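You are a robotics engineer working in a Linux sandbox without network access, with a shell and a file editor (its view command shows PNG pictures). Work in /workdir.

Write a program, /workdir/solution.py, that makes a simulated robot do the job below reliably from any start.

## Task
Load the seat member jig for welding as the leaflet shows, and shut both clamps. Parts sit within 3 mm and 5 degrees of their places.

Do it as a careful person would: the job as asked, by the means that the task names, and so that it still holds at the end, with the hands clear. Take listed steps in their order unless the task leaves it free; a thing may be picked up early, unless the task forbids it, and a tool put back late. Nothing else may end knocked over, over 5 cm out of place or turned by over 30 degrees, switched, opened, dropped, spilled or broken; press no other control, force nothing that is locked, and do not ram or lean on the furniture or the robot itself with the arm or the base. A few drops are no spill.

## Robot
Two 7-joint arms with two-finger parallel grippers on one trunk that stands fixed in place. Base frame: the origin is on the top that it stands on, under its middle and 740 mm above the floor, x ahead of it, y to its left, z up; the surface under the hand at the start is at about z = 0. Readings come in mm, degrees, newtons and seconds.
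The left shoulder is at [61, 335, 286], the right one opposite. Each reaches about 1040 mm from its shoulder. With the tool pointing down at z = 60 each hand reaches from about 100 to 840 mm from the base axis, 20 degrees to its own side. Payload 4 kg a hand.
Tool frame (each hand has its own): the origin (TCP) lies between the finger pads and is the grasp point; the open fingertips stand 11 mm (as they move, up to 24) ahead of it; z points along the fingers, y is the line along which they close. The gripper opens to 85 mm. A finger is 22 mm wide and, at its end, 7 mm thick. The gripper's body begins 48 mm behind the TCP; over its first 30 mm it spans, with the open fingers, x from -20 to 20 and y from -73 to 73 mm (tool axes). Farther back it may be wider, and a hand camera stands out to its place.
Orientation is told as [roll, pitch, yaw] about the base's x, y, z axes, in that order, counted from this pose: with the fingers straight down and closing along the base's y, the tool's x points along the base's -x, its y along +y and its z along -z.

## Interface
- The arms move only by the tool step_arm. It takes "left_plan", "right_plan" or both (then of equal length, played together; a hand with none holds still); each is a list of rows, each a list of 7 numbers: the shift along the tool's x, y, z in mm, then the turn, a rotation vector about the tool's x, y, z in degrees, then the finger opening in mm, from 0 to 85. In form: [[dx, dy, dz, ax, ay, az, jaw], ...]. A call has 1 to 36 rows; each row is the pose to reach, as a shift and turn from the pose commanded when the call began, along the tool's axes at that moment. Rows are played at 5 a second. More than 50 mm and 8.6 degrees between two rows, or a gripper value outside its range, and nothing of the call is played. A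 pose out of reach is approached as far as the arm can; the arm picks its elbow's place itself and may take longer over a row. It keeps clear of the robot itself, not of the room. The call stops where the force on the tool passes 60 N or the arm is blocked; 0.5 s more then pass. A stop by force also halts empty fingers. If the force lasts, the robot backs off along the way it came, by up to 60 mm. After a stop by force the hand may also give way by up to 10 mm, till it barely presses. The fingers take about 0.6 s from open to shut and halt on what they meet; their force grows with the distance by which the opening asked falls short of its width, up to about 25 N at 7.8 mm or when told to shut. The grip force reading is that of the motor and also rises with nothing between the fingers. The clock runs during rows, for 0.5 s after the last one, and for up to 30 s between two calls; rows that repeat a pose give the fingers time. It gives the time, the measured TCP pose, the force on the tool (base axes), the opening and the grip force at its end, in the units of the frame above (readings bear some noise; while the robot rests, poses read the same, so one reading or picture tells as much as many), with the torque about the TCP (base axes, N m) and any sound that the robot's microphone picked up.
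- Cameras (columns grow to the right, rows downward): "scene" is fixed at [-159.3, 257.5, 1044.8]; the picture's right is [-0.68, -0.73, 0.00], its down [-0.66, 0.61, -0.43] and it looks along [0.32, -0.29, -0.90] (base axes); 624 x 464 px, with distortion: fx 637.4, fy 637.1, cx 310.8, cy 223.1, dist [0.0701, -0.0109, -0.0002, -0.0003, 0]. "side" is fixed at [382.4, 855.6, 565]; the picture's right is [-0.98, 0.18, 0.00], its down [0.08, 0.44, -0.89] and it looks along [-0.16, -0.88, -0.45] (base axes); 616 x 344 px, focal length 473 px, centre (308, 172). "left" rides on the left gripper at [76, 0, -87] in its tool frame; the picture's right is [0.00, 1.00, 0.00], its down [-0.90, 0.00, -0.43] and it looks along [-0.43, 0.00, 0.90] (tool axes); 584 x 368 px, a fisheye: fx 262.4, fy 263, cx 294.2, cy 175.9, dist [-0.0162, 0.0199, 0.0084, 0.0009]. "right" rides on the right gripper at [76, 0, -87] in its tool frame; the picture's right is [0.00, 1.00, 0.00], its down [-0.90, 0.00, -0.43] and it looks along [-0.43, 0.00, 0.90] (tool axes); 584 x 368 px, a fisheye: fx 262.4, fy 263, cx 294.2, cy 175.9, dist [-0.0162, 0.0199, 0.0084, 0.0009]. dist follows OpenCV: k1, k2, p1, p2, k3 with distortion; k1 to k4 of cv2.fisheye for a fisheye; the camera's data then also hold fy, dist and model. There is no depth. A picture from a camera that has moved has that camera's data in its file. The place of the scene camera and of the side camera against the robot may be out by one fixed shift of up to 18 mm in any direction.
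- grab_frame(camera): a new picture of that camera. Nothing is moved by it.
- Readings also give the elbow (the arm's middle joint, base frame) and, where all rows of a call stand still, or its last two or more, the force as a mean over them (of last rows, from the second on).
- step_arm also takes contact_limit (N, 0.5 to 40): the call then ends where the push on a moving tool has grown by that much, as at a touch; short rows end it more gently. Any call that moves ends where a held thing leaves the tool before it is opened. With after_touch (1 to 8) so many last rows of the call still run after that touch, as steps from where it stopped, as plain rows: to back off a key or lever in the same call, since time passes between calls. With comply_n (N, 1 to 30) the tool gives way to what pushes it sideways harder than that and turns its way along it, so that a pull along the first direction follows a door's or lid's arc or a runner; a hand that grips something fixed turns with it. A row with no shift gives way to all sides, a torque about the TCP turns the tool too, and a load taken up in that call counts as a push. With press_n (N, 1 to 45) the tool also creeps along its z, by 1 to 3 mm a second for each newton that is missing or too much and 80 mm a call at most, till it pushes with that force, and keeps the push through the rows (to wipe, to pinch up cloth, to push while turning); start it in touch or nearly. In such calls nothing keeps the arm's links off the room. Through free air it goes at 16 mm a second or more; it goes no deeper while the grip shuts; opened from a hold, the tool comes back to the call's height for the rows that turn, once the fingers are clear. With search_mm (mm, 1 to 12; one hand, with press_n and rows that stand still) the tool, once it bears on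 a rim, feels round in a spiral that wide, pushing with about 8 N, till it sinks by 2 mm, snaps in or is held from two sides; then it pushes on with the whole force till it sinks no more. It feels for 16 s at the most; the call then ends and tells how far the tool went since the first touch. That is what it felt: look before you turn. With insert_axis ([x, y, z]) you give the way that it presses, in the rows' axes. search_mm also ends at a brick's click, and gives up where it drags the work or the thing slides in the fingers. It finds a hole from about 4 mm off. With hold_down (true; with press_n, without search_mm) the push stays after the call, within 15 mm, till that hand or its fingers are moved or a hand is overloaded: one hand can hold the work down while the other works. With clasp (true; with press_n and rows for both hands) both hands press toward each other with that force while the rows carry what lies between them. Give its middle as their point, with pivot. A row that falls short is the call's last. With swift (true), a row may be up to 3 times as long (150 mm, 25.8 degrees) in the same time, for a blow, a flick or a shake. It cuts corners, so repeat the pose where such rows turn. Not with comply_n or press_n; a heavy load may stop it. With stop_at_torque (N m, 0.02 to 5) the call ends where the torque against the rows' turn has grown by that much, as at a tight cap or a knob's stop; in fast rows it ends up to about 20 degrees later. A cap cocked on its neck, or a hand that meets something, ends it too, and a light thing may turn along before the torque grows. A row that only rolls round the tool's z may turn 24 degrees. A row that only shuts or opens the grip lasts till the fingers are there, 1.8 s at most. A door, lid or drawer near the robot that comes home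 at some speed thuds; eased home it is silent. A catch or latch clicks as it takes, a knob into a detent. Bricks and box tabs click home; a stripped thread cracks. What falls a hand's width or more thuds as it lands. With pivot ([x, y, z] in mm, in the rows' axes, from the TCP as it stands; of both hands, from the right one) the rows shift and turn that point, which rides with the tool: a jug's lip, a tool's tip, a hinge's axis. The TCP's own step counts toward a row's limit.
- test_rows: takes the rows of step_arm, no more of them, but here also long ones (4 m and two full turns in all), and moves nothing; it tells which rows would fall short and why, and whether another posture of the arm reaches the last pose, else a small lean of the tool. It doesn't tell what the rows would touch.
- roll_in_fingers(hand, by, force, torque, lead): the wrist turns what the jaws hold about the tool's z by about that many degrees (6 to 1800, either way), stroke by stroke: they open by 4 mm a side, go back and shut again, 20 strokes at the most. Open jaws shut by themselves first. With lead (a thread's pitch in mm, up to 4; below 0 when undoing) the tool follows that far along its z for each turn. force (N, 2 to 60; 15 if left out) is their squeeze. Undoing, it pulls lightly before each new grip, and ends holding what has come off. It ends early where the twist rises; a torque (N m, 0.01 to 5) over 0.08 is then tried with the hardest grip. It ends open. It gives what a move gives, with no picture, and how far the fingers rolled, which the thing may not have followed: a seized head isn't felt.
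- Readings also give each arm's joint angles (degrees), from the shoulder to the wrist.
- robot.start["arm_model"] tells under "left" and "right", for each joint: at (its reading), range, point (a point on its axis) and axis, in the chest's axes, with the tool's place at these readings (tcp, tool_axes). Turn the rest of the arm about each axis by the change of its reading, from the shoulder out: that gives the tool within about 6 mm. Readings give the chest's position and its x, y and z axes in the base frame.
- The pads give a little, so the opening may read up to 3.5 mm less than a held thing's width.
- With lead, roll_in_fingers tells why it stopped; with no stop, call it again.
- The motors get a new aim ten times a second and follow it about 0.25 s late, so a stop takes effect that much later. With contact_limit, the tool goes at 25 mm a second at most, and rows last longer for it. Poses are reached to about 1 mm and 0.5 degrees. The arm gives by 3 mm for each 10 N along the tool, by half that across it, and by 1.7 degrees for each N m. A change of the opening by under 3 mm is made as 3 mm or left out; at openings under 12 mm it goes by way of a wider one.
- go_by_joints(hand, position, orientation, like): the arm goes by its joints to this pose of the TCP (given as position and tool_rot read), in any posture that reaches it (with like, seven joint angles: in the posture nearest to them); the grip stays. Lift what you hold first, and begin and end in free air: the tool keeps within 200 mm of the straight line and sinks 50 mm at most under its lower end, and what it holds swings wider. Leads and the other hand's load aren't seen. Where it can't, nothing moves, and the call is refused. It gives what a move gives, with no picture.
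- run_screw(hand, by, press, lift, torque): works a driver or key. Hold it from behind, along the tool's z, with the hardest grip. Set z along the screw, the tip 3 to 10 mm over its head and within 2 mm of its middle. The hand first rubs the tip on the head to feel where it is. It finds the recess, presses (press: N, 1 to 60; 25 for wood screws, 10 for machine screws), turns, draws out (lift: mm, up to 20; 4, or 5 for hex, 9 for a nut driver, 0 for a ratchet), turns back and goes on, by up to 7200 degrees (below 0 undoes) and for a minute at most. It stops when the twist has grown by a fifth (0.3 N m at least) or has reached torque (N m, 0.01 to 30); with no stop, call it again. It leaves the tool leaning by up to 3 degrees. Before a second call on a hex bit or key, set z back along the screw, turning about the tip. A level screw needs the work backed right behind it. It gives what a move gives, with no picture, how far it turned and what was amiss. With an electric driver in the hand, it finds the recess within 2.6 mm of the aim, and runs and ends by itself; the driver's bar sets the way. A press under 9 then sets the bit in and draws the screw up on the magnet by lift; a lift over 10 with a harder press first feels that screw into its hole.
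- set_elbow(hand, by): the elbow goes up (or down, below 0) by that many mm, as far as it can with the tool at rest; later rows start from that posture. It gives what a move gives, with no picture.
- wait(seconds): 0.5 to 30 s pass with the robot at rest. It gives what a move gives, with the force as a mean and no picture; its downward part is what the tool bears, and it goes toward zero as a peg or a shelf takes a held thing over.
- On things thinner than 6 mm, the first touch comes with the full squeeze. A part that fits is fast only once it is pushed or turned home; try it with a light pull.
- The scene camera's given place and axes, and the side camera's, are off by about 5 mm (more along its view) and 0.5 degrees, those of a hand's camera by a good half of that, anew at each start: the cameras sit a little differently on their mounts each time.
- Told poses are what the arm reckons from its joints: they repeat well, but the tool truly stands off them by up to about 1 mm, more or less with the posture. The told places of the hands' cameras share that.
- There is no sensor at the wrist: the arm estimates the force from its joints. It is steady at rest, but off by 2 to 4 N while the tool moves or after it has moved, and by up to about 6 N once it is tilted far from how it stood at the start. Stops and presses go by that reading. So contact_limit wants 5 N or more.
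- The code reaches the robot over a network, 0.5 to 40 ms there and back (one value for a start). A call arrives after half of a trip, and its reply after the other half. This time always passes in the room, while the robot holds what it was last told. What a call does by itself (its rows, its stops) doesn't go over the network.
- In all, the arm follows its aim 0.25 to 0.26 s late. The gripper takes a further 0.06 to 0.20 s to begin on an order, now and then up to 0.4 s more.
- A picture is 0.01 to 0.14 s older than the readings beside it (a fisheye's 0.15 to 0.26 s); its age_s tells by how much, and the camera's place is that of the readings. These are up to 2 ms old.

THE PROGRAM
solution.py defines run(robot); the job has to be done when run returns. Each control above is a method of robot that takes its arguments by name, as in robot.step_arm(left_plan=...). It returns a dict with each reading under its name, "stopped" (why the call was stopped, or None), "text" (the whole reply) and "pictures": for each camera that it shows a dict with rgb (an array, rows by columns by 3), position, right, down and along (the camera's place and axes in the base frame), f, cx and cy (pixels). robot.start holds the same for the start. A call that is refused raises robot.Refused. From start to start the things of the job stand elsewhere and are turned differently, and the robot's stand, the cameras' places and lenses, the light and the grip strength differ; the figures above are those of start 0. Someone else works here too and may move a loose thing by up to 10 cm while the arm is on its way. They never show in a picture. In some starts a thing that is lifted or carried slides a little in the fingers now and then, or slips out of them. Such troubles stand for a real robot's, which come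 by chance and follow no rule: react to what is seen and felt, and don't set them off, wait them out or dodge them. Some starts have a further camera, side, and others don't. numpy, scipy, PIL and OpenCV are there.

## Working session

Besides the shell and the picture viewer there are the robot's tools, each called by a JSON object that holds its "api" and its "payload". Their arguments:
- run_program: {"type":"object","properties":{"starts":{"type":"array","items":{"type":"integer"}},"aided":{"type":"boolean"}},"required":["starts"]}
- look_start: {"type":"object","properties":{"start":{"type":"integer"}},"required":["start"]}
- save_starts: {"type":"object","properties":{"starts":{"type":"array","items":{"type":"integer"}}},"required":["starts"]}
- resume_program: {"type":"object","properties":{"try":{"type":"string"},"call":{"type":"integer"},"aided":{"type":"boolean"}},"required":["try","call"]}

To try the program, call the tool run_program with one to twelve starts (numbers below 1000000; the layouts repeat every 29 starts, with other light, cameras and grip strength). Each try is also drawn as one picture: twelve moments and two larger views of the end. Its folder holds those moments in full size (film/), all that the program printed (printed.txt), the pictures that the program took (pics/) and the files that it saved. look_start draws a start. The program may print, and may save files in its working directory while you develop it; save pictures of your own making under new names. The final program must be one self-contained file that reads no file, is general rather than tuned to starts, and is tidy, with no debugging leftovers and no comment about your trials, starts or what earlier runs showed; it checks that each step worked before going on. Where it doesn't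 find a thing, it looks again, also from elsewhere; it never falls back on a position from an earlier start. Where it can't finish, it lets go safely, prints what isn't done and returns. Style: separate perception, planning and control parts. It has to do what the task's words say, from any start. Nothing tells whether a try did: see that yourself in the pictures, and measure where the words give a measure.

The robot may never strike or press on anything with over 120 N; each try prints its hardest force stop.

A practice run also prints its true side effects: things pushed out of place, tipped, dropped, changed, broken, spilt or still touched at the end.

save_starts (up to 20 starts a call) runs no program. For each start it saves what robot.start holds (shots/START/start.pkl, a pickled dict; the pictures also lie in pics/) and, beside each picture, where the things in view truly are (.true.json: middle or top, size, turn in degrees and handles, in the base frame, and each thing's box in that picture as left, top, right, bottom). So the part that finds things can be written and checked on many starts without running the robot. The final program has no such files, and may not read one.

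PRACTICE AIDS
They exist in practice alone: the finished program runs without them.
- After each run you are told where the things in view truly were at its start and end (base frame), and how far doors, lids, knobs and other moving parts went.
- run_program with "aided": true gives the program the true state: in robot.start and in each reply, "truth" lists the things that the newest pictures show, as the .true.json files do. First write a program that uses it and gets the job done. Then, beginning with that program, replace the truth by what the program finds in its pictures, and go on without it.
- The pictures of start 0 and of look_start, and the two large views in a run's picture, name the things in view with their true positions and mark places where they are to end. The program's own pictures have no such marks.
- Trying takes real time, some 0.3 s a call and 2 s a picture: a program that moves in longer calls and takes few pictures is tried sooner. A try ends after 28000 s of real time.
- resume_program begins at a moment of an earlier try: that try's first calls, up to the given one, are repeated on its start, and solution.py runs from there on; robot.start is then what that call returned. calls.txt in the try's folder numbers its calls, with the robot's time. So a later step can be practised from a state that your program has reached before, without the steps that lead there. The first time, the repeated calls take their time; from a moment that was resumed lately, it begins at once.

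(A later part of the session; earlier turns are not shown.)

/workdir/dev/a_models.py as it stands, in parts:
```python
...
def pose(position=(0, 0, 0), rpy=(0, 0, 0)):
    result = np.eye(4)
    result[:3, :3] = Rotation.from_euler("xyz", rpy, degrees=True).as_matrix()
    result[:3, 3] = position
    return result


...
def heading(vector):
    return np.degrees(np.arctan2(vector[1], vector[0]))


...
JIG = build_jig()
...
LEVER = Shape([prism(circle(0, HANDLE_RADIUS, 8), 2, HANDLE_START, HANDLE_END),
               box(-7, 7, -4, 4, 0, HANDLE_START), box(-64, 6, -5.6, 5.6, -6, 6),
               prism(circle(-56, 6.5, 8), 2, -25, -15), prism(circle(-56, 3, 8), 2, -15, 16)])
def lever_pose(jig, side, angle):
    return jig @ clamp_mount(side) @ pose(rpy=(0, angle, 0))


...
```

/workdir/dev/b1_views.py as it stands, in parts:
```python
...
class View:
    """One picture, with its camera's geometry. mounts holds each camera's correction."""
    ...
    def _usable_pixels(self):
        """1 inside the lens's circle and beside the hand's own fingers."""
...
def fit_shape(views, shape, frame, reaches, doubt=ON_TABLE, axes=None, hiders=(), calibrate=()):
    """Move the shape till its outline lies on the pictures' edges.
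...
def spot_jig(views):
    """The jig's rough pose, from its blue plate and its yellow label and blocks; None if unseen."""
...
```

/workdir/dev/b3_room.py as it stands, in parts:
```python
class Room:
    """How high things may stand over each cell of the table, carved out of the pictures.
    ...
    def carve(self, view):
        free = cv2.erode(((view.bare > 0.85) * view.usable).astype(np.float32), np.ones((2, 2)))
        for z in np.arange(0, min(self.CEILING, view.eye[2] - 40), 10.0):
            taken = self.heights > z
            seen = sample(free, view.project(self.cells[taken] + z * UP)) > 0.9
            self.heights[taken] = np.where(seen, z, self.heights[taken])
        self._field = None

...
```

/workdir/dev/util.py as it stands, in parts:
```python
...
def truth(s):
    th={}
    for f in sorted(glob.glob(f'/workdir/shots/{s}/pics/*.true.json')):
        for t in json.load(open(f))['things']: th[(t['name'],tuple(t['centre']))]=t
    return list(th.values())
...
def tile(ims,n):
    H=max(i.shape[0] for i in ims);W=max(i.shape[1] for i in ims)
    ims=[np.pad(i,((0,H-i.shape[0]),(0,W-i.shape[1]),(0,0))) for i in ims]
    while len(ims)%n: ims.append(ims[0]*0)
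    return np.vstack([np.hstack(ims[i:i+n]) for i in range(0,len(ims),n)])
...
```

View /workdir/start0/pics/000_scene.png

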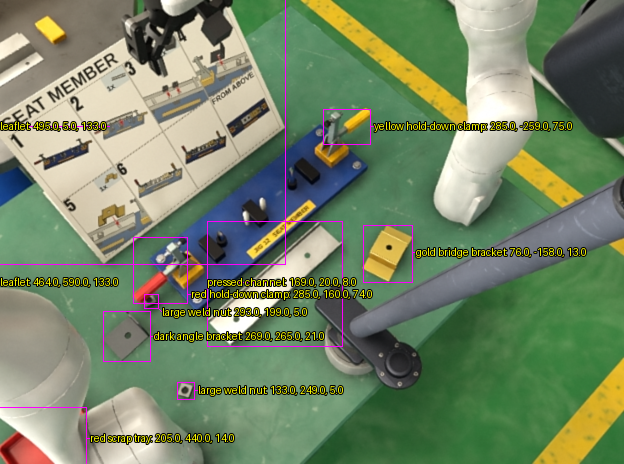

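```bash
cd /workdir; ls runs/007_start0 runs/007_start1 shots/1 shots/1/pics; cat dev/t1.py; cat shots/1/pics/*scene*.true.json | head -c 3500; cat runs/007_start1/printed.txt
```

```text
runs/007_start0:
calls.txt
film
film.png
log.pkl
pics
printed.txt
solution.py

runs/007_start1:
calls.txt
film
film.png
log.pkl
pics
printed.txt
solution.py

shots/1:
pics
start.pkl

shots/1/pics:
000_left.json
000_left.png
000_left.true.json
000_right.json
000_right.png
000_right.true.json
000_scene.json
000_scene.png
000_scene.true.json
000_side.json
000_side.png
000_side.true.json
import sys,time;sys.path.insert(0,'dev')
from util import *
exec(open('dev/a_models.py').read()+open('dev/b1_views.py').read())
np.set_printoptions(precision=2,suppress=True,linewidth=200)
def truejig(s):
    T=truth(s);r=np.array([t['pivot'] for t in T if t['name'].startswith('red hold')][0]);y=np.array([t['pivot'] for t in T if t['name'].startswith('yellow hold')][0])
    return pose((r+y)/2*[1,1,0],(0,0,heading(y-r)))
if __name__=='__main__':
  for s in range(0,29):
    st=start(s);m={};t=time.time()
    V=[View(c,p,m,tool_pose(st[c+'_position'],st[c+'_tool_rot']) if c in HANDS else None) for c,p in st['pictures'].items() if c!='side']
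    j=spot_jig(V);t1=time.time()-t
    lev=[(LEVER,lever_pose(j,k,95)) for k in(-1,1)]
    j2=fit_shape(V,JIG,j,(10,8,6,4,3,2),hiders=lev,calibrate=('scene','left','right'))
    print(s,twist_of(inverse(truejig(s))@j)[[0,1,5]],twist_of(inverse(truejig(s))@j2)[[0,1,5]],[round(edge_support([v],JIG,j2,lev),2) for v in V],m['left'],round(t1,1),round(time.time()-t,1))
{"time_s": 0.0, "things": [{"name": "pressed channel", "centre": [490.0, 244.0, 8.0], "size": [260.0, 58.0, 16.0], "yaw": 60.0, "tilt": 0, "foot_top_z": [0.0, 16.0], "box": [236, 197, 371, 249]}, {"name": "dark angle bracket", "centre": [270.0, 93.0, 21.0], "size": [58.0, 51.0, 42.0], "yaw": 174.0, "tilt": 0, "foot_top_z": [0.0, 42.0], "box": [156, 171, 195, 211]}, {"name": "gold bridge bracket", "centre": [697.0, 468.0, 13.0], "size": [96.0, 51.0, 25.0], "yaw": 46.0, "tilt": 0, "foot_top_z": [0.0, 25.0], "box": [433, 211, 483, 242]}, {"name": "large weld nut", "centre": [415.0, 9.0, 5.0], "size": [19.0, 19.0, 10.0], "yaw": 65.0, "tilt": 0, "foot_top_z": [0.0, 10.0], "box": [180, 265, 193, 277]}, {"name": "large weld nut", "centre": [320.0, 181.0, 5.0], "size": [19.0, 19.0, 10.0], "yaw": -169.0, "tilt": 0, "foot_top_z": [0.0, 10.0], "box": [219, 176, 233, 189]}, {"name": "leaflet", "centre": [348.0, 621.0, 133.0], "size": [420.0, 193.0, 265.0], "yaw": 47.0, "tilt": 0, "foot_top_z": [0.0, 265.0], "box": [293, -21, 531, 111]}, {"name": "yellow hold-down clamp", "centre": [583.0, 561.0, 75.0], "handles": [[605.0, 583.0, 60.0]], "moves": "turns", "axis": [-0.71, 0.71, 0.0], "pivot": [557.0, 535.0, 66.0], "now": 95.0, "shut_open": [0.0, 95.0], "box": [434, 125, 487, 155]}, {"name": "red hold-down clamp", "centre": [287.0, 265.0, 74.0], "handles": [[265.0, 244.0, 60.0]], "moves": "turns", "axis": [0.71, -0.71, 0.0], "pivot":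 [313.0, 292.0, 66.0], "now": 95.0, "shut_open": [0.0, 95.0], "box": [215, 116, 272, 139]}, {"name": "copper crown", "centre": [194.0, -110.0, 11.0], "size": [38.0, 38.0, 22.0], "yaw": 45.0, "tilt": 0, "foot_top_z": [0.0, 22.0], "box": [56, 216, 80, 237]}, {"name": "red scrap tray", "centre": [145.0, 11.0, 14.0], "size": [120.0, 95.0, 28.0], "yaw": 45.0, "tilt": 0, "foot_top_z": [0.0, 28.0], "box": [68, 164, 125, 196]}]}right [ 173. -640.  380.    0.   -0.  110.] [-8.1  1.5 64.7 92.3 -1.1 87.   2.8] 64.7 [0.] 9 12.1
park True
left [241. 225. 323.   0.   0. 135.] [ 69.9 -17.2  28.  115.8   8.2  79.6   0.3] 5.0 [15.] 16 22.2
left [382.  83. 323.   0.   0. 135.] [39.1 13.3  2.1 88.3 -0.5 78.5  8.3] 2.1 [8.] 19 25.4
left [587. 260. 323.   0.  -0. 135.] [11.7 31.1  8.3 61.7 -4.4 87.5 40.7] 8.3 [38.] 21 29.0
left [669. 489. 316.   0.  15. 135.] [-19.6  41.9   4.6  45.2 -17.   87.6  68. ] 4.6 [66.] 24 32.4
left [594. 564. 323.   0.   0. 135.] [-20.3  39.8   9.4  45.9  -6.3  94.6  72.3] 9.4 [69.] 27 35.3
left [438. 366. 323.  -0.   0. 135.] [-0.1  9.7  6.8 92.9 -1.3 77.2 52.4] 6.8 [51.] 30 38.7
left [438. 433. 200.  -0.  -0.  83.] [-14.5  18.2   1.1 106.   -0.3  55.7 113.3] 1.1 [113.] 35 43.9
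left [416. 409. 200.   0.  -0. 193.] [  5.8  15.4  23.3 111.1  -7.6  55.    8.7] 23.3 [0.] 39 49.3
left [447. 396. 200.   0.   0. 302.] [ 24.1  21.9  45.6 106.8 -17.9  58.8 -93.8] 9.8 [-113.] 44 56.7
[435.47 413.65  -0.    -0.    -0.    45.03] [-1.66  6.09 -3.92  0.07  0.35 -0.27]
```

{"api": "run_program", "payload": {"starts": [2,3,4,12,13,21,25,28], "aided": true}}

```text
start 2: the program ran to its end; ended at 59 s after 44 calls; force stops 0; side effects: none; picture: runs/008_start2/film.png
truly, at the start (base frame, mm): pressed channel middle [572.0, 322.0, 8.0], turned 63.0 degrees; dark angle bracket middle [290.0, 172.0, 21.0], turned 141.0 degrees; gold bridge bracket middle [671.0, 604.0, 13.0], turned -159.0 degrees; large weld nut middle [424.0, 210.0, 5.0], turned -6.0 degrees; large weld nut middle [393.0, 161.0, 5.0], turned -34.0 degrees; leaflet middle [320.0, 582.0, 133.0], turned 49.0 degrees; red hold-down clamp middle [287.0, 265.0, 74.0], turned to 95.0 degrees (shut 0.0, open 95.0); copper crown middle [194.0, -110.0, 11.0], turned 45.0 degrees; yellow hold-down clamp middle [583.0, 561.0, 75.0], turned to 95.0 degrees (shut 0.0, open 95.0); red scrap tray middle [145.0, 11.0, 14.0], turned 45.0 degrees; burnt pin middle [100.0, -196.0, 35.0], turned 45.0 degrees
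truly, at the end (base frame, mm): pressed channel middle [572.0, 322.0, 8.0], turned 63.0 degrees; dark angle bracket middle [290.0, 172.0, 21.0], turned 141.0 degrees; gold bridge bracket middle [671.0, 604.0, 13.0], turned -159.0 degrees; large weld nut middle [424.0, 210.0, 5.0], turned -6.0 degrees; large weld nut middle [393.0, 161.0, 5.0], turned -34.0 degrees; red hold-down clamp middle [287.0, 265.0, 74.0], turned to 95.0 degrees (shut 0.0, open 95.0); leaflet middle [320.0, 582.0, 133.0], turned 49.0 degrees; yellow hold-down clamp middle [583.0, 561.0, 75.0], turned to 95.0 degrees (shut 0.0, open 95.0)
truly, parts that move: red hold-down clamp turns from 0 (shut) to 95 (open) degrees: 95 at the start, 95 to 95 on the way, 95 at the end; yellow hold-down clamp turns from 0 (shut) to 95 (open) degrees: 95 at the start, 95 to 95 on the way, 95 at the end
right [ 173. -640.  380.   -0.   -0.  110.] [-13.2   1.7  59.7  92.2  -1.5  87.    3. ] 59.7 [0.] 10 12.8
park True
left [240. 226. 323.  -0.  -0. 135.] [ 52.9 -15.   16.5 115.5   4.4  79.    7. ] 16.5 [14.] 15 21.0
left [381.  84. 323.   0.  -0. 135.] [50.8 13.3 17.7 88.8 -4.2 78.6 12.4] 17.7 [8.] 18 24.3
left [586. 261. 323.   0.   0. 135.] [ 19.8  31.6  24.4  62.4 -12.8  88.4  46.9] 24.4 [38.] 21 28.0
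left [668. 490. 316.   0.  15. 135.] [-13.8  41.8  20.5  46.8 -28.   89.   73.3] 20.5 [67.] 24 31.7
left [593. 565. 323.   0.   0. 135.] [-13.6  40.6  27.2  46.8 -17.7  95.8  78. ] 27.2 [69.] 27 34.5
left [438. 367. 323.  -0.  -0. 135.] [14.   9.7 23.7 93.5 -3.8 77.4 55.1] 23.7 [50.] 29 38.0
left [438. 433. 200.   0.   0.  83.] [ -1.1  18.6  18.8 106.2  -7.2  56.6 120.2] 18.8 [113.] 35 43.5
left [416. 409. 200.   0.  -0. 193.] [ 20.1  17.4  41.7 111.5 -13.8  56.3  15.4] 41.7 [-0.] 39 49.0
left [446. 396. 200.   0.   0. 302.] [ 38.7  30.8  71.2 107.7 -32.2  64.9 -77.8] 11.0 [-113.] 45 57.2
[435.43 412.96  -0.    -0.    -0.    44.9 ] [-0.84  2.88 -2.95 -0.2  -0.07  0.11]

start 3: the program ran to its end; ended at 54 s after 43 calls; force stops 0; side effects: none; picture: runs/008_start3/film.png
truly, at the start (base frame, mm): pressed channel middle [562.0, 280.0, 8.0], turned 34.0 degrees; dark angle bracket middle [402.0, 167.0, 21.0], turned 19.0 degrees; gold bridge bracket middle [728.0, 538.0, 13.0], turned -68.0 degrees; large weld nut middle [276.0, 84.0, 5.0], turned -119.0 degrees; large weld nut middle [223.0, 273.0, 5.0], turned -45.0 degrees; leaflet middle [350.0, 602.0, 133.0], turned 40.0 degrees; yellow hold-down clamp middle [583.0, 561.0, 75.0], turned to 95.0 degrees (shut 0.0, open 95.0); red hold-down clamp middle [287.0, 265.0, 74.0], turned to 95.0 degrees (shut 0.0, open 95.0); copper crown middle [194.0, -110.0, 11.0], turned 45.0 degrees; red scrap tray middle [145.0, 11.0, 14.0], turned 45.0 degrees
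truly, at the end (base frame, mm): pressed channel middle [562.0, 280.0, 8.0], turned 34.0 degrees; dark angle bracket middle [402.0, 167.0, 21.0], turned 19.0 degrees; gold bridge bracket middle [728.0, 538.0, 13.0], turned -68.0 degrees; large weld nut middle [276.0, 84.0, 5.0], turned -119.0 degrees; large weld nut middle [223.0, 273.0, 5.0], turned -45.0 degrees; red hold-down clamp middle [287.0, 265.0, 74.0], turned to 95.0 degrees (shut 0.0, open 95.0); yellow hold-down clamp middle [583.0, 561.0, 75.0], turned to 95.0 degrees (shut 0.0, open 95.0); leaflet middle [350.0, 602.0, 133.0], turned 40.0 degrees
truly, parts that move: yellow hold-down clamp turns from 0 (shut) to 95 (open) degrees: 95 at the start, 95 to 95 on the way, 95 at the end; red hold-down clamp turns from 0 (shut) to 95 (open) degrees: 95 at the start, 95 to 95 on the way, 95 at the end
right [ 173. -640.  380.    0.   -0.  110.] [-11.6   1.9  61.7  92.1  -1.6  87.2   3. ] 61.7 [0.] 10 12.2
park True
left [239. 223. 323.  -0.  -0. 135.] [ 25.8 -13.4  -3.7 114.8  -0.6  78.8  15.5] -3.7 [13.] 15 20.3
left [381.  82. 323.   0.  -0. 135.] [30.7 13.9 -8.7 87.8  1.9 78.5  5.6] -8.7 [8.] 18 23.5
left [586. 259. 323.   0.   0. 135.] [ 7.7 31.1  0.6 61.3 -0.6 87.7 37.9] 0.6 [37.] 21 27.1
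left [668. 488. 316.  -0.  15. 135.] [-22.3  41.1  -2.2  46.8 -12.3  85.8  65.8] -2.2 [66.] 24 30.5
left [593. 563. 323.   0.   0. 135.] [-22.9  39.3   2.7  46.7  -2.   94.   69.8] 2.7 [69.] 27 33.3
left [437. 364. 323.  -0.  -0. 135.] [-7.3  9.8 -2.5 92.6  0.7 77.6 49.6] -2.5 [50.] 29 36.6
left [437. 433. 200.   0.  -0.  82.] [-21.3  18.5  -7.5 105.8   2.9  56.  110.3] -7.5 [113.] 35 41.9
left [415. 409. 200.   0.   0. 193.] [ -2.7  14.7  12.6 111.1  -4.   54.5   4.8] 12.6 [0.] 39 47.3
left [445. 396. 200.   0.  -0. 303.] [ 18.1  19.9  36.8 107.2 -13.9  57.1 -97.8] 36.8 [-113.] 43 52.6
[434.54 413.18  -0.    -0.     0.    44.99] [ 1.    1.12 -0.2   0.    0.09  0.08]

start 4: the program ran to its end; ended at 93 s after 70 calls; force stops 0; side effects: none; picture: runs/008_start4/film.png
truly, at the start (base frame, mm): pressed channel middle [86.0, -150.0, 8.0], turned 11.0 degrees; dark angle bracket middle [102.0, 56.0, 21.0], turned -62.0 degrees; gold bridge bracket middle [262.0, -394.0, 13.0], turned 121.0 degrees; large weld nut middle [140.0, 134.0, 5.0], turned 93.0 degrees; large weld nut middle [161.0, 202.0, 5.0], turned 134.0 degrees; red hold-down clamp middle [285.0, 110.0, 74.0], turned to 95.0 degrees (shut 0.0, open 95.0); yellow hold-down clamp middle [285.0, -309.0, 75.0], turned to 95.0 degrees (shut 0.0, open 95.0); leaflet middle [479.0, -141.0, 133.0], turned -92.0 degrees
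truly, at the end (base frame, mm): pressed channel middle [86.0, -150.0, 8.0], turned 11.0 degrees; dark angle bracket middle [102.0, 56.0, 21.0], turned -62.0 degrees; gold bridge bracket middle [262.0, -394.0, 13.0], turned 121.0 degrees; large weld nut middle [140.0, 134.0, 5.0], turned 93.0 degrees; large weld nut middle [161.0, 202.0, 5.0], turned 134.0 degrees; leaflet middle [464.0, 540.0, 133.0], turned -90.0 degrees; copper crown middle [85.0, 440.0, 11.0], turned -90.0 degrees
truly, parts that move: red hold-down clamp turns from 0 (shut) to 95 (open) degrees: 95 at the start, 95 to 95 on the way, 95 at the end; yellow hold-down clamp turns from 0 (shut) to 95 (open) degrees: 95 at the start, 95 to 95 on the way, 95 at the end
right [ 173. -640.  380.    0.   -0.  110.] [ 7.5  2.9 82.9 92.5 -2.7 87.1  5.4] 82.9 [0.] 10 12.7
park True
left [285. 171. 323.  -0.  -0.  -0.] [-11.1  -4.4 -41.6 106.5  -3.   76.6 150.2] -41.6 [145.] 11 14.9
left [ 85. 171. 322.   0.   0.  -0.] [ -1.5 -35.5 -35.6 118.6 -19.7  91.3 150.8] -22.6 [99.] 16 20.3
left [303. -96. 200.   0.   0.   7.] [ 44.4  32.5 -25.1  86.   14.5  64.9 100.1] -25.1 [112.] 23 25.7
left [273. -81. 200.  -0.   0. 117.] [63.3 26.4  1.1 92.7 -0.3 60.7  0.5] 1.1 [-0.] 27 31.1
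left [ 269. -113.  200.    0.    0.  227.] [ 82.1  31.1  27.7  87.7 -15.2  64.8 -98.7] 27.7 [-112.] 31 36.6
[284.98 -99.3   -0.    -0.     0.   -89.94] [-0.58  2.12 -3.    0.01  0.08 -0.1 ]
left [172. 640. 381.  -0.   0. 250.] [ 48.  -40.5  64.9  92.2  37.5 104.2 -48.9] 97.7 [0.] 37 45.8
park True
no [ 99. -99. 323.   0.   0. 180.] 0.3
right [  99. -100.  323.    0.    0.  180.] [  9.3 -17.9 -50.1 111.3 -13.7  80.6 -55.8] -46.5 [81.] 42 52.3
no [ 120. -319.  323.    0.    0.  180.] 0.2
no [ 120. -319.  323.    0.    0.  180.] 0.2
no [  87. -319.  323.    0.    0.  360.] 0.3
no [  87. -319.  323.    0.    0.  360.] 0.3
right [ 135. -319.  425.    0.   -0.  180.] [ 26.2 -32.7   4.8 105.2   2.6 107.5 -21.4] 4.6 [9.] 46 56.8
right [ 310. -319.  323.    0.   -0.  180.] [ 26.2  -8.5  20.4 111.    3.   77.3  -6.6] 20.4 [2.] 49 60.1
right [279. -69. 323.   0.   0. 180.] [ 43.8   5.   -6.7  98.4   0.6  76.7 -50.6] -6.7 [50.] 52 63.6
right [ 271. -114.  200.   -0.   -0.  226.] [ 37.3   7.9  -8.9 120.1   1.4  52.2  -1.6] -8.9 [0.] 57 68.8
right [276. -81. 200.   0.   0. 116.] [  54.7   10.7    6.7  116.4   -1.3   53.  -111.8] 6.7 [114.] 61 74.3
right [ 303. -108.  200.    0.   -0.  336.] [ 21.8  12.3 -24.4 115.7   6.5  53.1 106.4] -24.4 [-113.] 67 83.5
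[284.49 -99.53  -0.    -0.     0.   -89.98] [-0.9   4.63 -0.73 -0.14 -0.18  0.07]
right [ 173. -640.  380.   -0.   -0.  110.] [-41.    1.9  30.8  91.4  -1.1  87.3   2. ] 30.8 [-0.] 74 93.2
park True

start 12: the program ran to its end; ended at 96 s after 66 calls; force stops 0; side effects: none; picture: runs/008_start12/film.png
truly, at the start (base frame, mm): pressed channel middle [160.0, -17.0, 8.0], turned -87.0 degrees; dark angle bracket middle [182.0, 272.0, 21.0], turned 102.0 degrees; gold bridge bracket middle [54.0, -145.0, 13.0], turned 96.0 degrees; large weld nut middle [63.0, 98.0, 5.0], turned 137.0 degrees; large weld nut middle [227.0, 358.0, 5.0], turned -155.0 degrees; leaflet middle [468.0, -84.0, 133.0], turned -92.0 degrees; leaflet middle [464.0, 640.0, 133.0], turned -90.0 degrees; red hold-down clamp middle [285.0, 210.0, 74.0], turned to 95.0 degrees (shut 0.0, open 95.0); yellow hold-down clamp middle [285.0, -209.0, 75.0], turned to 95.0 degrees (shut 0.0, open 95.0); red scrap tray middle [205.0, 490.0, 14.0], turned -90.0 degrees
truly, at the end (base frame, mm): pressed channel middle [160.0, -17.0, 8.0], turned -87.0 degrees; dark angle bracket middle [182.0, 272.0, 21.0], turned 102.0 degrees; gold bridge bracket middle [54.0, -145.0, 13.0], turned 96.0 degrees; large weld nut middle [63.0, 98.0, 5.0], turned 137.0 degrees; large weld nut middle [227.0, 358.0, 5.0], turned -155.0 degrees; burnt pin middle [91.0, 668.0, 35.0], turned -90.0 degrees; white pin middle [91.0, 716.0, 35.0], turned -90.0 degrees; blue pin middle [91.0, 764.0, 35.0], turned -90.0 degrees; copper crown middle [85.0, 540.0, 11.0], turned -90.0 degrees; red scrap tray middle [205.0, 490.0, 14.0], turned -90.0 degrees; thin green pin middle [91.0, 812.0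, 35.0], turned -90.0 degrees; leaflet middle [464.0, 640.0, 133.0], turned -90.0 degrees
truly, parts that move: red hold-down clamp turns from 0 (shut) to 95 (open) degrees: 95 at the start, 95 to 95 on the way, 95 at the end; yellow hold-down clamp turns from 0 (shut) to 95 (open) degrees: 95 at the start, 95 to 95 on the way, 95 at the end
right [ 173. -640.  380.   -0.    0.  110.] [-14.4   1.3  58.2  92.3  -1.1  86.9   2.8] 58.2 [-0.] 10 12.9
park True
left [322. 270. 323.  -0.   0. 180.] [ 19.6  -5.3   6.2 108.6   0.7  76.6 -13.4] 6.2 [-13.] 14 19.9
left [122. 270. 322.   0.   0. 180.] [ 22.6 -33.5  -6.8 124.1  -3.6  89.1 -28. ] -6.7 [-44.] 18 23.9
left [103.   0. 323.   0.  -0. 180.] [ 26.8  10.7 -64.8  98.1   9.7  77.5 -93.7] -64.8 [-83.] 22 27.5
left [282.  30. 323.   0.  -0. 180.] [  8.6  16.9 -58.2  92.1  14.3  79.1 -68.8] -4.6 [-54.] 26 33.3
left [273. -17. 200.   0.   0. 234.] [  59.5   19.9    1.7  103.2   -0.7   57.  -111.5] 1.7 [-112.] 31 38.3
left [273.  16. 200.   0.  -0. 124.] [ 38.7  18.4 -21.7 107.4   8.   55.6  -7.7] -21.7 [1.] 35 43.7
left [304.   4. 200.   0.   0.  14.] [ 20.8  26.9 -45.6 102.   21.6  60.3  91.7] -32.9 [113.] 40 50.4
[ 2.845e+02 -2.100e-01 -0.000e+00 -0.000e+00  0.000e+00 -9.010e+01] [-3.36 -1.01 -1.02 -0.08  0.04 -0.11]
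left [173. 640. 380.   0.   0. 250.] [-39.2   1.5  32.   91.8  -0.8  86.7   1.5] 32.0 [0.] 47 60.2
park True
right [ 123. -220.  324.    0.   -0.  180.] [  3.8 -31.5 -23.8 121.1 -11.7  88.7 -24. ] -16.2 [60.] 50 65.0
right [ 312. -220.  323.    0.   -0.  180.] [ 18.7  -4.   -4.2 107.6  -0.3  76.5 -22.8] -4.2 [24.] 52 68.2
right [273.  16. 200.  -0.  -0. 126.] [  57.6   19.9   -0.9  103.4    0.2   56.6 -112.7] -0.9 [113.] 58 73.7
right [273. -16. 200.   0.   0. 236.] [ 36.8  18.5 -24.2 107.7   9.2  55.5  -9.5] -24.2 [0.] 62 79.0
right [304.  -5. 200.  -0.   0. 346.] [ 18.1  28.2 -50.2 102.2  24.5  61.   88.9] -32.2 [-113.] 66 85.8
[284.77   0.42  -0.    -0.     0.   -90.01] [-0.4   0.02 -2.3   0.11  0.17  0.23]
right [ 173. -640.  380.   -0.   -0.  110.] [-38.9   1.4  32.7  91.8  -0.8  87.    1.9] 32.7 [-0.] 74 95.8
park True

start 13: the program ran to its end; ended at 106 s after 71 calls; force stops 0; side effects: none; picture: runs/008_start13/film.png
truly, at the start (base frame, mm): pressed channel middle [151.0, 33.0, 8.0], turned -84.0 degrees; dark angle bracket middle [168.0, 212.0, 21.0], turned -4.0 degrees; gold bridge bracket middle [50.0, -217.0, 13.0], turned 71.0 degrees; large weld nut middle [82.0, 199.0, 5.0], turned -6.0 degrees; large weld nut middle [392.0, 335.0, 5.0], turned -60.0 degrees; leaflet middle [464.0, 640.0, 133.0], turned -90.0 degrees; leaflet middle [497.0, -41.0, 133.0], turned -89.0 degrees; yellow hold-down clamp middle [285.0, -209.0, 75.0], turned to 95.0 degrees (shut 0.0, open 95.0); red hold-down clamp middle [285.0, 210.0, 74.0], turned to 95.0 degrees (shut 0.0, open 95.0); red scrap tray middle [205.0, 490.0, 14.0], turned -90.0 degrees; burnt pin middle [91.0, 668.0, 35.0], turned -90.0 degrees; white pin middle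 [91.0, 716.0, 35.0], turned -90.0 degrees; copper crown middle [85.0, 540.0, 11.0], turned -90.0 degrees
truly, at the end (base frame, mm): pressed channel middle [151.0, 33.0, 8.0], turned -84.0 degrees; dark angle bracket middle [168.0, 212.0, 21.0], turned -4.0 degrees; gold bridge bracket middle [50.0, -217.0, 13.0], turned 71.0 degrees; large weld nut middle [82.0, 199.0, 5.0], turned -6.0 degrees; large weld nut middle [392.0, 335.0, 5.0], turned -60.0 degrees; burnt pin middle [91.0, 668.0, 35.0], turned -90.0 degrees; white pin middle [91.0, 716.0, 35.0], turned -90.0 degrees; blue pin middle [91.0, 764.0, 35.0], turned -90.0 degrees; copper crown middle [85.0, 540.0, 11.0], turned -90.0 degrees; red scrap tray middle [205.0, 490.0, 14.0], turned -90.0 degrees; leaflet middle [464.0, 640.0, 133.0], turned -90.0 degrees
truly, parts that move: yellow hold-down clamp turns from 0 (shut) to 95 (open) degrees: 95 at the start, 95 to 95 on the way, 95 at the end; red hold-down clamp turns from 0 (shut) to 95 (open) degrees: 95 at the start, 95 to 95 on the way, 95 at the end
right [ 173. -640.  380.   -0.   -0.  110.] [-18.2   1.7  54.5  92.   -1.5  87.1   2.8] 54.5 [-0.] 10 13.3
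park True
left [322. 268. 323.  -0.  -0. 180.] [ -3.6  -4.7 -15.  107.9  -1.3  76.8 -11. ] -15.0 [-13.] 14 20.3
left [122. 269. 323.   0.  -0. 180.] [  4.  -34.9 -12.2 123.8  -7.   90.6 -14.2] -11.3 [-44.] 19 25.0
left [282.  28. 324.   0.   0. 180.] [ 14.6  14.8 -49.9  91.8  11.5  78.8 -65.8] -49.9 [-54.] 22 29.5
left [274. -15. 200.   0.  -0. 234.] [  34.    23.5  -32.9  102.5   14.6   58.3 -126.8] -1.8 [-112.] 28 36.4
left [274.  17. 200.  -0.   0. 124.] [ 36.2  18.6 -25.2 107.6   9.8  55.6 -10. ] -25.2 [-0.] 32 41.9
left [304.   6. 200.   0.  -0.  15.] [ 17.9  28.7 -50.8 102.   25.3  61.6  87.8] -28.4 [112.] 37 48.9
[285.2   -0.36   0.    -0.     0.   -90.07] [ 2.9   1.51  6.92 -0.17  0.   -0.01]
left [173. 640. 380.   0.   0. 250.] [-36.    1.6  35.9  92.   -1.3  86.7   1.6] 35.9 [-0.] 44 59.5
park True
right [101.  -2. 323.   0.   0. 180.] [-32.9 -24.8 -85.2  98.6 -24.5  84.5 -49.3] -106.8 [83.] 48 65.5
right [ 123. -221.  322.   -0.    0.  180.] [ -45.4   37.1 -147.8  121.5   18.9   90.8 -107.4] -156.8 [60.] 52 71.0
right [ 312. -222.  323.   -0.    0.  180.] [ -62.7   20.  -106.7  106.2   19.2   80.3  -48.1] -107.7 [23.] 55 75.6
right [275.  16. 200.   0.  -0. 125.] [ -79.1  -36.9 -107.7  101.4  -37.3   70.6  -72.9] -148.1 [113.] 62 83.2
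right [274. -17. 200.   0.   0. 236.] [-103.9  -18.9 -149.   107.4  -11.3   56.7   15.5] -149.0 [0.] 66 88.7
right [305.  -5. 200.   0.   0. 346.] [-107.8  -22.2 -149.3  102.6  -13.2   58.6  129.5] -149.2 [-113.] 71 95.0
[285.25  -0.49   0.    -0.    -0.   -90.05] [-0.29 -1.61 -0.57 -0.01 -0.09  0.13]
right [ 173. -640.  382.    0.    0.  110.] [-136.8   17.8  -87.5   89.1   17.6   90.1  -20.6] -77.6 [0.] 79 106.2
park True

start 21: the program ran to its end; ended at 100 s after 71 calls; force stops 0; side effects: none; picture: runs/008_start21/film.png
truly, at the start (base frame, mm): pressed channel middle [79.0, -223.0, 8.0], turned 179.0 degrees; dark angle bracket middle [72.0, 96.0, 21.0], turned 91.0 degrees; gold bridge bracket middle [143.0, -52.0, 13.0], turned 58.0 degrees; large weld nut middle [253.0, 139.0, 5.0], turned 43.0 degrees; large weld nut middle [180.0, 225.0, 5.0], turned -160.0 degrees; leaflet middle [479.0, -200.0, 133.0], turned -95.0 degrees; yellow hold-down clamp middle [285.0, -309.0, 75.0], turned to 95.0 degrees (shut 0.0, open 95.0); red hold-down clamp middle [285.0, 110.0, 74.0], turned to 95.0 degrees (shut 0.0, open 95.0); leaflet middle [464.0, 540.0, 133.0], turned -90.0 degrees; red scrap tray middle [205.0, 390.0, 14.0], turned -90.0 degrees
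truly, at the end (base frame, mm): pressed channel middle [79.0, -223.0, 8.0], turned 179.0 degrees; dark angle bracket middle [72.0, 96.0, 21.0], turned 91.0 degrees; gold bridge bracket middle [143.0, -52.0, 13.0], turned 58.0 degrees; large weld nut middle [253.0, 139.0, 5.0], turned 43.0 degrees; large weld nut middle [180.0, 225.0, 5.0], turned -160.0 degrees; leaflet middle [464.0, 540.0, 133.0], turned -90.0 degrees; copper crown middle [85.0, 440.0, 11.0], turned -90.0 degrees
truly, parts that move: yellow hold-down clamp turns from 0 (shut) to 95 (open) degrees: 95 at the start, 95 to 95 on the way, 95 at the end; red hold-down clamp turns from 0 (shut) to 95 (open) degrees: 95 at the start, 95 to 95 on the way, 95 at the end
right [ 173. -640.  380.   -0.    0.  110.] [-55.8   1.9  15.2  91.2  -0.6  87.    0.9] 15.2 [0.] 9 12.8
park True
left [287. 168. 323.   0.  -0.   0.] [ -43.9   24.9 -106.9  105.8   24.1   82.6  112.1] -104.0 [144.] 11 16.1
left [ 87. 168. 323.  -0.  -0.  -0.] [ -66.4   22.  -156.   118.5    9.    81.8   87.5] -156.0 [99.] 14 19.4
left [304. -99. 200.  -0.   0.   8.] [ -96.7  -36.  -136.7   85.1  -25.6   69.3  136.5] -154.9 [112.] 20 26.0
left [275. -84. 200.   0.   0. 117.] [ -85.8  -37.3 -122.7   90.5  -32.8   70.6   32. ] -154.2 [0.] 25 33.4
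left [ 271. -117.  200.    0.    0.  227.] [ -86.4  -39.8 -124.7   84.9  -33.3   72.8  -82.1] -152.7 [-112.] 30 40.6
[ 286.4  -100.02    0.     -0.      0.    -89.85] [ 2.3  -0.21  2.96 -0.13  0.14 -0.02]
left [173. 640. 381.   0.   0. 250.] [-127.8   39.  -109.7   89.1   37.4  102.9  -47. ] -79.1 [0.] 36 49.2
park True
no [ 100. -103.  323.    0.    0.  180.] 0.3
right [ 100. -103.  323.    0.   -0.  180.] [-28.9 -42.5 -49.6 111.6 -31.2  98.1 -16.7] -29.3 [80.] 41 58.0
no [ 120. -323.  323.    0.    0.  180.] 0.2
no [ 120. -323.  323.    0.    0.  180.] 0.2
right [ 135. -322.  425.    0.   -0.  180.] [ 43.8 -34.1   9.2 105.3   5.3 108.6 -34.4] 1.9 [6.] 46 63.4
right [ 310. -323.  323.   -0.    0.  180.] [ 12.8  -8.1   9.8 110.8   1.3  77.1  -3.3] 9.8 [2.] 49 66.7
right [280. -72. 323.  -0.   0. 180.] [ 32.7   5.1 -18.2  98.4   1.8  76.6 -51.1] -18.2 [49.] 52 70.3
right [ 273. -114.  200.   -0.    0.  225.] [ 26.8   8.3 -20.4 120.    3.6  51.9  -3.9] -20.4 [-0.] 58 75.6
right [278. -82. 200.  -0.   0. 115.] [  43.    11.1   -6.5  115.9    1.7   53.  -114.9] -6.5 [113.] 62 81.1
right [ 304. -108.  200.    0.    0.  335.] [  6.2  15.3 -43.3 115.3  12.8  53.9  99.5] -43.3 [-113.] 68 90.3
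[ 285.2  -100.21    0.     -0.      0.    -90.02] [0.2  1.62 1.41 0.14 0.02 0.01]
right [ 173. -640.  380.   -0.    0.  110.] [-56.5   1.6  14.7  91.4  -0.6  86.8   1. ] 14.7 [-0.] 75 100.0
park True

start 25: the program ran to its end; ended at 57 s after 44 calls; force stops 0; side effects: none; picture: runs/008_start25/film.png
truly, at the start (base frame, mm): pressed channel middle [554.0, 206.0, 8.0], turned 87.0 degrees; dark angle bracket middle [309.0, 174.0, 21.0], turned 175.0 degrees; gold bridge bracket middle [662.0, 599.0, 13.0], turned 118.0 degrees; large weld nut middle [433.0, 88.0, 5.0], turned -9.0 degrees; large weld nut middle [191.0, 244.0, 5.0], turned -117.0 degrees; leaflet middle [332.0, 607.0, 133.0], turned 41.0 degrees; red hold-down clamp middle [287.0, 265.0, 74.0], turned to 95.0 degrees (shut 0.0, open 95.0); copper crown middle [194.0, -110.0, 11.0], turned 45.0 degrees; yellow hold-down clamp middle [583.0, 561.0, 75.0], turned to 95.0 degrees (shut 0.0, open 95.0); red scrap tray middle [145.0, 11.0, 14.0], turned 45.0 degrees; burnt pin middle [100.0, -196.0, 35.0], turned 45.0 degrees
truly, at the end (base frame, mm): pressed channel middle [554.0, 206.0, 8.0], turned 87.0 degrees; dark angle bracket middle [309.0, 174.0, 21.0], turned 175.0 degrees; gold bridge bracket middle [662.0, 599.0, 13.0], turned 118.0 degrees; large weld nut middle [433.0, 88.0, 5.0], turned -9.0 degrees; large weld nut middle [191.0, 244.0, 5.0], turned -117.0 degrees; red hold-down clamp middle [287.0, 265.0, 74.0], turned to 95.0 degrees (shut 0.0, open 95.0); yellow hold-down clamp middle [583.0, 561.0, 75.0], turned to 95.0 degrees (shut 0.0, open 95.0); leaflet middle [332.0, 607.0, 133.0], turned 41.0 degrees
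truly, parts that move: red hold-down clamp turns from 0 (shut) to 95 (open) degrees: 95 at the start, 95 to 95 on the way, 95 at the end; yellow hold-down clamp turns from 0 (shut) to 95 (open) degrees: 95 at the start, 95 to 95 on the way, 95 at the end
right [ 173. -640.  380.    0.   -0.  110.] [-14.3   1.9  58.9  92.   -1.6  87.2   3.5] 58.9 [-0.] 10 12.9
park True
left [243. 224. 323.  -0.  -0. 135.] [ 30.4 -13.5   0.3 114.9   0.4  78.5  14.7] 0.3 [14.] 16 21.1
left [384.  83. 323.   0.  -0. 135.] [34.2 13.9 -3.8 87.6  0.8 78.6  7.3] -3.8 [8.] 19 24.3
left [589. 260. 323.   0.   0. 135.] [10.2 31.5  5.9 60.8 -3.3 87.9 40.2] 5.9 [38.] 22 27.9
left [671. 490. 316.  -0.  15. 135.] [-20.5  41.7   2.5  45.5 -15.4  86.9  67.3] 2.5 [66.] 25 31.3
left [596. 564. 323.   0.   0. 135.] [-21.   40.1   7.4  45.3  -4.9  94.9  71.1] 7.4 [69.] 27 34.1
left [441. 366. 323.   0.   0. 135.] [-1.6 10.2  4.7 92.1 -0.9 77.7 51.4] 4.7 [50.] 30 37.6
left [439. 434. 200.  -0.   0.  83.] [-16.5  18.3  -1.  105.7   0.   55.9 112.9] -1.0 [113.] 36 42.9
left [417. 410. 200.   0.   0. 193.] [  2.3  15.1  18.9 111.1  -6.1  54.7   6.9] 18.9 [0.] 40 48.3
left [447. 398. 200.   0.   0. 303.] [ 22.5  21.4  43.6 106.9 -17.1  58.3 -94.5] 16.1 [-113.] 45 55.4
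[435.95 414.01  -0.    -0.    -0.    44.97] [-1.29 -1.98 -1.18 -0.27  0.19  0.1 ]

start 28: the program ran to its end; ended at 99 s after 68 calls; force stops 0; side effects: none; picture: runs/008_start28/film.png
truly, at the start (base frame, mm): pressed channel middle [158.0, 128.0, 8.0], turned -84.0 degrees; dark angle bracket middle [210.0, 360.0, 21.0], turned -154.0 degrees; gold bridge bracket middle [36.0, -151.0, 13.0], turned -92.0 degrees; large weld nut middle [305.0, 246.0, 5.0], turned 59.0 degrees; large weld nut middle [249.0, 243.0, 5.0], turned -171.0 degrees; leaflet middle [482.0, -44.0, 133.0], turned -93.0 degrees; red hold-down clamp middle [285.0, 210.0, 74.0], turned to 95.0 degrees (shut 0.0, open 95.0); leaflet middle [464.0, 640.0, 133.0], turned -90.0 degrees; yellow hold-down clamp middle [285.0, -209.0, 75.0], turned to 95.0 degrees (shut 0.0, open 95.0); red scrap tray middle [205.0, 490.0, 14.0], turned -90.0 degrees
truly, at the end (base frame, mm): pressed channel middle [158.0, 128.0, 8.0], turned -84.0 degrees; dark angle bracket middle [210.0, 360.0, 21.0], turned -154.0 degrees; gold bridge bracket middle [36.0, -151.0, 13.0], turned -92.0 degrees; large weld nut middle [305.0, 246.0, 5.0], turned 59.0 degrees; large weld nut middle [249.0, 243.0, 5.0], turned -171.0 degrees; burnt pin middle [91.0, 668.0, 35.0], turned -90.0 degrees; white pin middle [91.0, 716.0, 35.0], turned -90.0 degrees; blue pin middle [91.0, 764.0, 35.0], turned -90.0 degrees; copper crown middle [85.0, 540.0, 11.0], turned -90.0 degrees; red scrap tray middle [205.0, 490.0, 14.0], turned -90.0 degrees; thin green pin middle [91.0, 812.0, 35.0], turned -90.0 degrees; leaflet middle [464.0, 640.0, 133.0], turned -90.0 degrees
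truly, parts that move: red hold-down clamp turns from 0 (shut) to 95 (open) degrees: 95 at the start, 95 to 95 on the way, 95 at the end; yellow hold-down clamp turns from 0 (shut) to 95 (open) degrees: 95 at the start, 95 to 95 on the way, 95 at the end
right [ 173. -640.  380.    0.   -0.  110.] [-11.7   1.7  61.2  92.1  -1.4  87.1   3.3] 61.2 [-0.] 9 12.4
park True
left [320. 268. 323.  -0.   0. 180.] [ 23.1  -5.6   9.  108.8   0.9  76.6 -14.5] 9.0 [-13.] 13 19.2
left [121. 268. 322.   0.   0. 180.] [ 26.9 -33.3  -6.  124.1  -3.2  88.9 -32. ] -5.8 [-46.] 16 23.2
left [280.  28. 323.  -0.  -0. 180.] [ 31.1  11.1 -27.9  92.6   5.3  77.7 -59.8] -27.9 [-54.] 20 26.8
left [273. -17. 200.   0.  -0. 234.] [  45.4   21.   -17.4  102.7    7.4   57.2 -119.8] -17.4 [-113.] 25 31.9
left [274.  16. 200.  -0.   0. 124.] [ 24.1  22.2 -42.1 106.9  17.6  57.4 -17.8] -2.7 [-0.] 30 39.3
left [305.   4. 200.  -0.  -0.  14.] [ 34.   22.3 -25.5 102.6  11.   57.5 101.8] -25.5 [113.] 34 44.6
[ 2.8532e+02 -1.4000e-01  0.0000e+00 -0.0000e+00  0.0000e+00 -9.0060e+01] [-1.62  1.22  3.62  0.04 -0.03 -0.13]
left [173. 640. 380.  -0.  -0. 250.] [-33.3   1.8  38.2  91.6  -0.9  87.2   1.9] 38.2 [-0.] 41 54.4
park True
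right [101.  -2. 322.   0.  -0. 180.] [-32.8 -23.7 -86.2  98.6 -23.8  84.  -50.4] -108.5 [83.] 45 60.3
right [ 120. -223.  324.    0.   -0.  180.] [ -44.4   37.  -148.   121.2   18.5   91.4 -108.6] -168.7 [61.] 50 66.6
right [ 310. -222.  323.   -0.    0.  180.] [-101.2    5.7 -126.1  106.7    4.8   76.5  -26.1] -126.1 [23.] 52 69.7
right [273.  17. 201.  -0.   0. 126.] [ -91.3  -25.7 -133.4  102.1  -20.6   60.9  -89.1] -147.3 [113.] 59 76.2
right [274. -17. 200.  -0.  -0. 236.] [-103.4  -19.2 -147.9  107.   -12.2   57.3   16.4] -147.9 [-0.] 63 81.5
right [305.  -5. 200.  -0.   0. 346.] [-107.5  -22.7 -148.4  102.2  -13.9   59.2  129.9] -148.4 [-113.] 68 87.7
[285.41  -0.36   0.    -0.     0.   -89.98] [2.26 2.35 0.09 0.09 0.32 0.17]
right [ 174. -641.  379.   -0.   -0.  110.] [-135.9   17.8  -86.6   89.2   17.7   89.8  -20.5] -76.0 [-0.] 75 98.7
park True
```

```bash
cd /workdir; mkdir -p data; for d in runs/007_start* runs/008_start*; do s=${d##*start}; cp $d/log.pkl data/survey_$s.pkl; done; ls -la data
cat > dev/t2.py <<'EOF'
import sys,time;sys.path.insert(0,'dev')
from util import *
exec(open('dev/a_models.py').read()+open('dev/b1_views.py').read()+open('dev/b3_room.py').read())
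np.set_printoptions(precision=2,suppress=True,linewidth=200)
def truejig(s):
    T=truth(s);r=np.array([t['pivot'] for t in T if t['name'].startswith('red hold')][0]);y=np.array([t['pivot'] for t in T if t['name'].startswith('yellow hold')][0])
    return pose((r+y)/2*[1,1,0],(0,0,heading(y-r)))
def load(s):
    log=pickle.load(open(f'data/survey_{s}.pkl','rb'));m={}
    V=[View(l['cam'],l['pic'],m,l['tool']) for l in log]
    for v,l in zip(V,log): v.tag=l['tag']
    j=spot_jig(V[:3]);lev=[(LEVER,lever_pose(j,k,95)) for k in(-1,1)]
    j=fit_shape(V[:3],JIG,j,(10,8,6,4,3,2),hiders=lev,calibrate=('scene','left','right'))
    j=fit_shape(V,JIG,j,(5,4,3,2,2),hiders=lev,calibrate=('scene','left','right'))
    for v in V: v.usable=v._usable_pixels()
    return V,j
if __name__=='__main__':
  ims=[]
  for s in map(int,sys.argv[1:]):
    V,j=load(s);room=Room();t=time.time()
    for v in V: room.carve(v)
    print(time.time()-t)
    h=cv2.applyColorMap((np.sqrt(room.heights/280)*255).astype(np.uint8),cv2.COLORMAP_JET)
    h=cv2.resize(h,None,fx=2,fy=2,interpolation=cv2.INTER_NEAREST)[::-1].copy()
    ims.append(h)
  cv2.imwrite('pics/a.png',tile(ims,3))
EOF
python dev/t2.py 0 12 21 1 3 25
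```

```text
total 97876
drwxr-xr-x 2 agent agent     4096 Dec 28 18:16 .
drwxr-xr-x 8 agent agent     4096 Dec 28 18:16 ..
-rw-r--r-- 1 agent agent 10796311 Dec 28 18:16 survey_0.pkl
-rw-r--r-- 1 agent agent  8852079 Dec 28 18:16 survey_1.pkl
-rw-r--r-- 1 agent agent 10798011 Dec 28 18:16 survey_12.pkl
-rw-r--r-- 1 agent agent 10798372 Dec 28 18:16 survey_13.pkl
-rw-r--r-- 1 agent agent  8852341 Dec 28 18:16 survey_2.pkl
-rw-r--r-- 1 agent agent 10796002 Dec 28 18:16 survey_21.pkl
-rw-r--r-- 1 agent agent  8852202 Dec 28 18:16 survey_25.pkl
-rw-r--r-- 1 agent agent 10798869 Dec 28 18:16 survey_28.pkl
-rw-r--r-- 1 agent agent  8852079 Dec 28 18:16 survey_3.pkl
-rw-r--r-- 1 agent agent 10796162 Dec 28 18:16 survey_4.pkl
1.0162458419799805
0.9092617034912109
1.0876307487487793
0.9093830585479736
0.9468603134155273
0.9990968704223633
```

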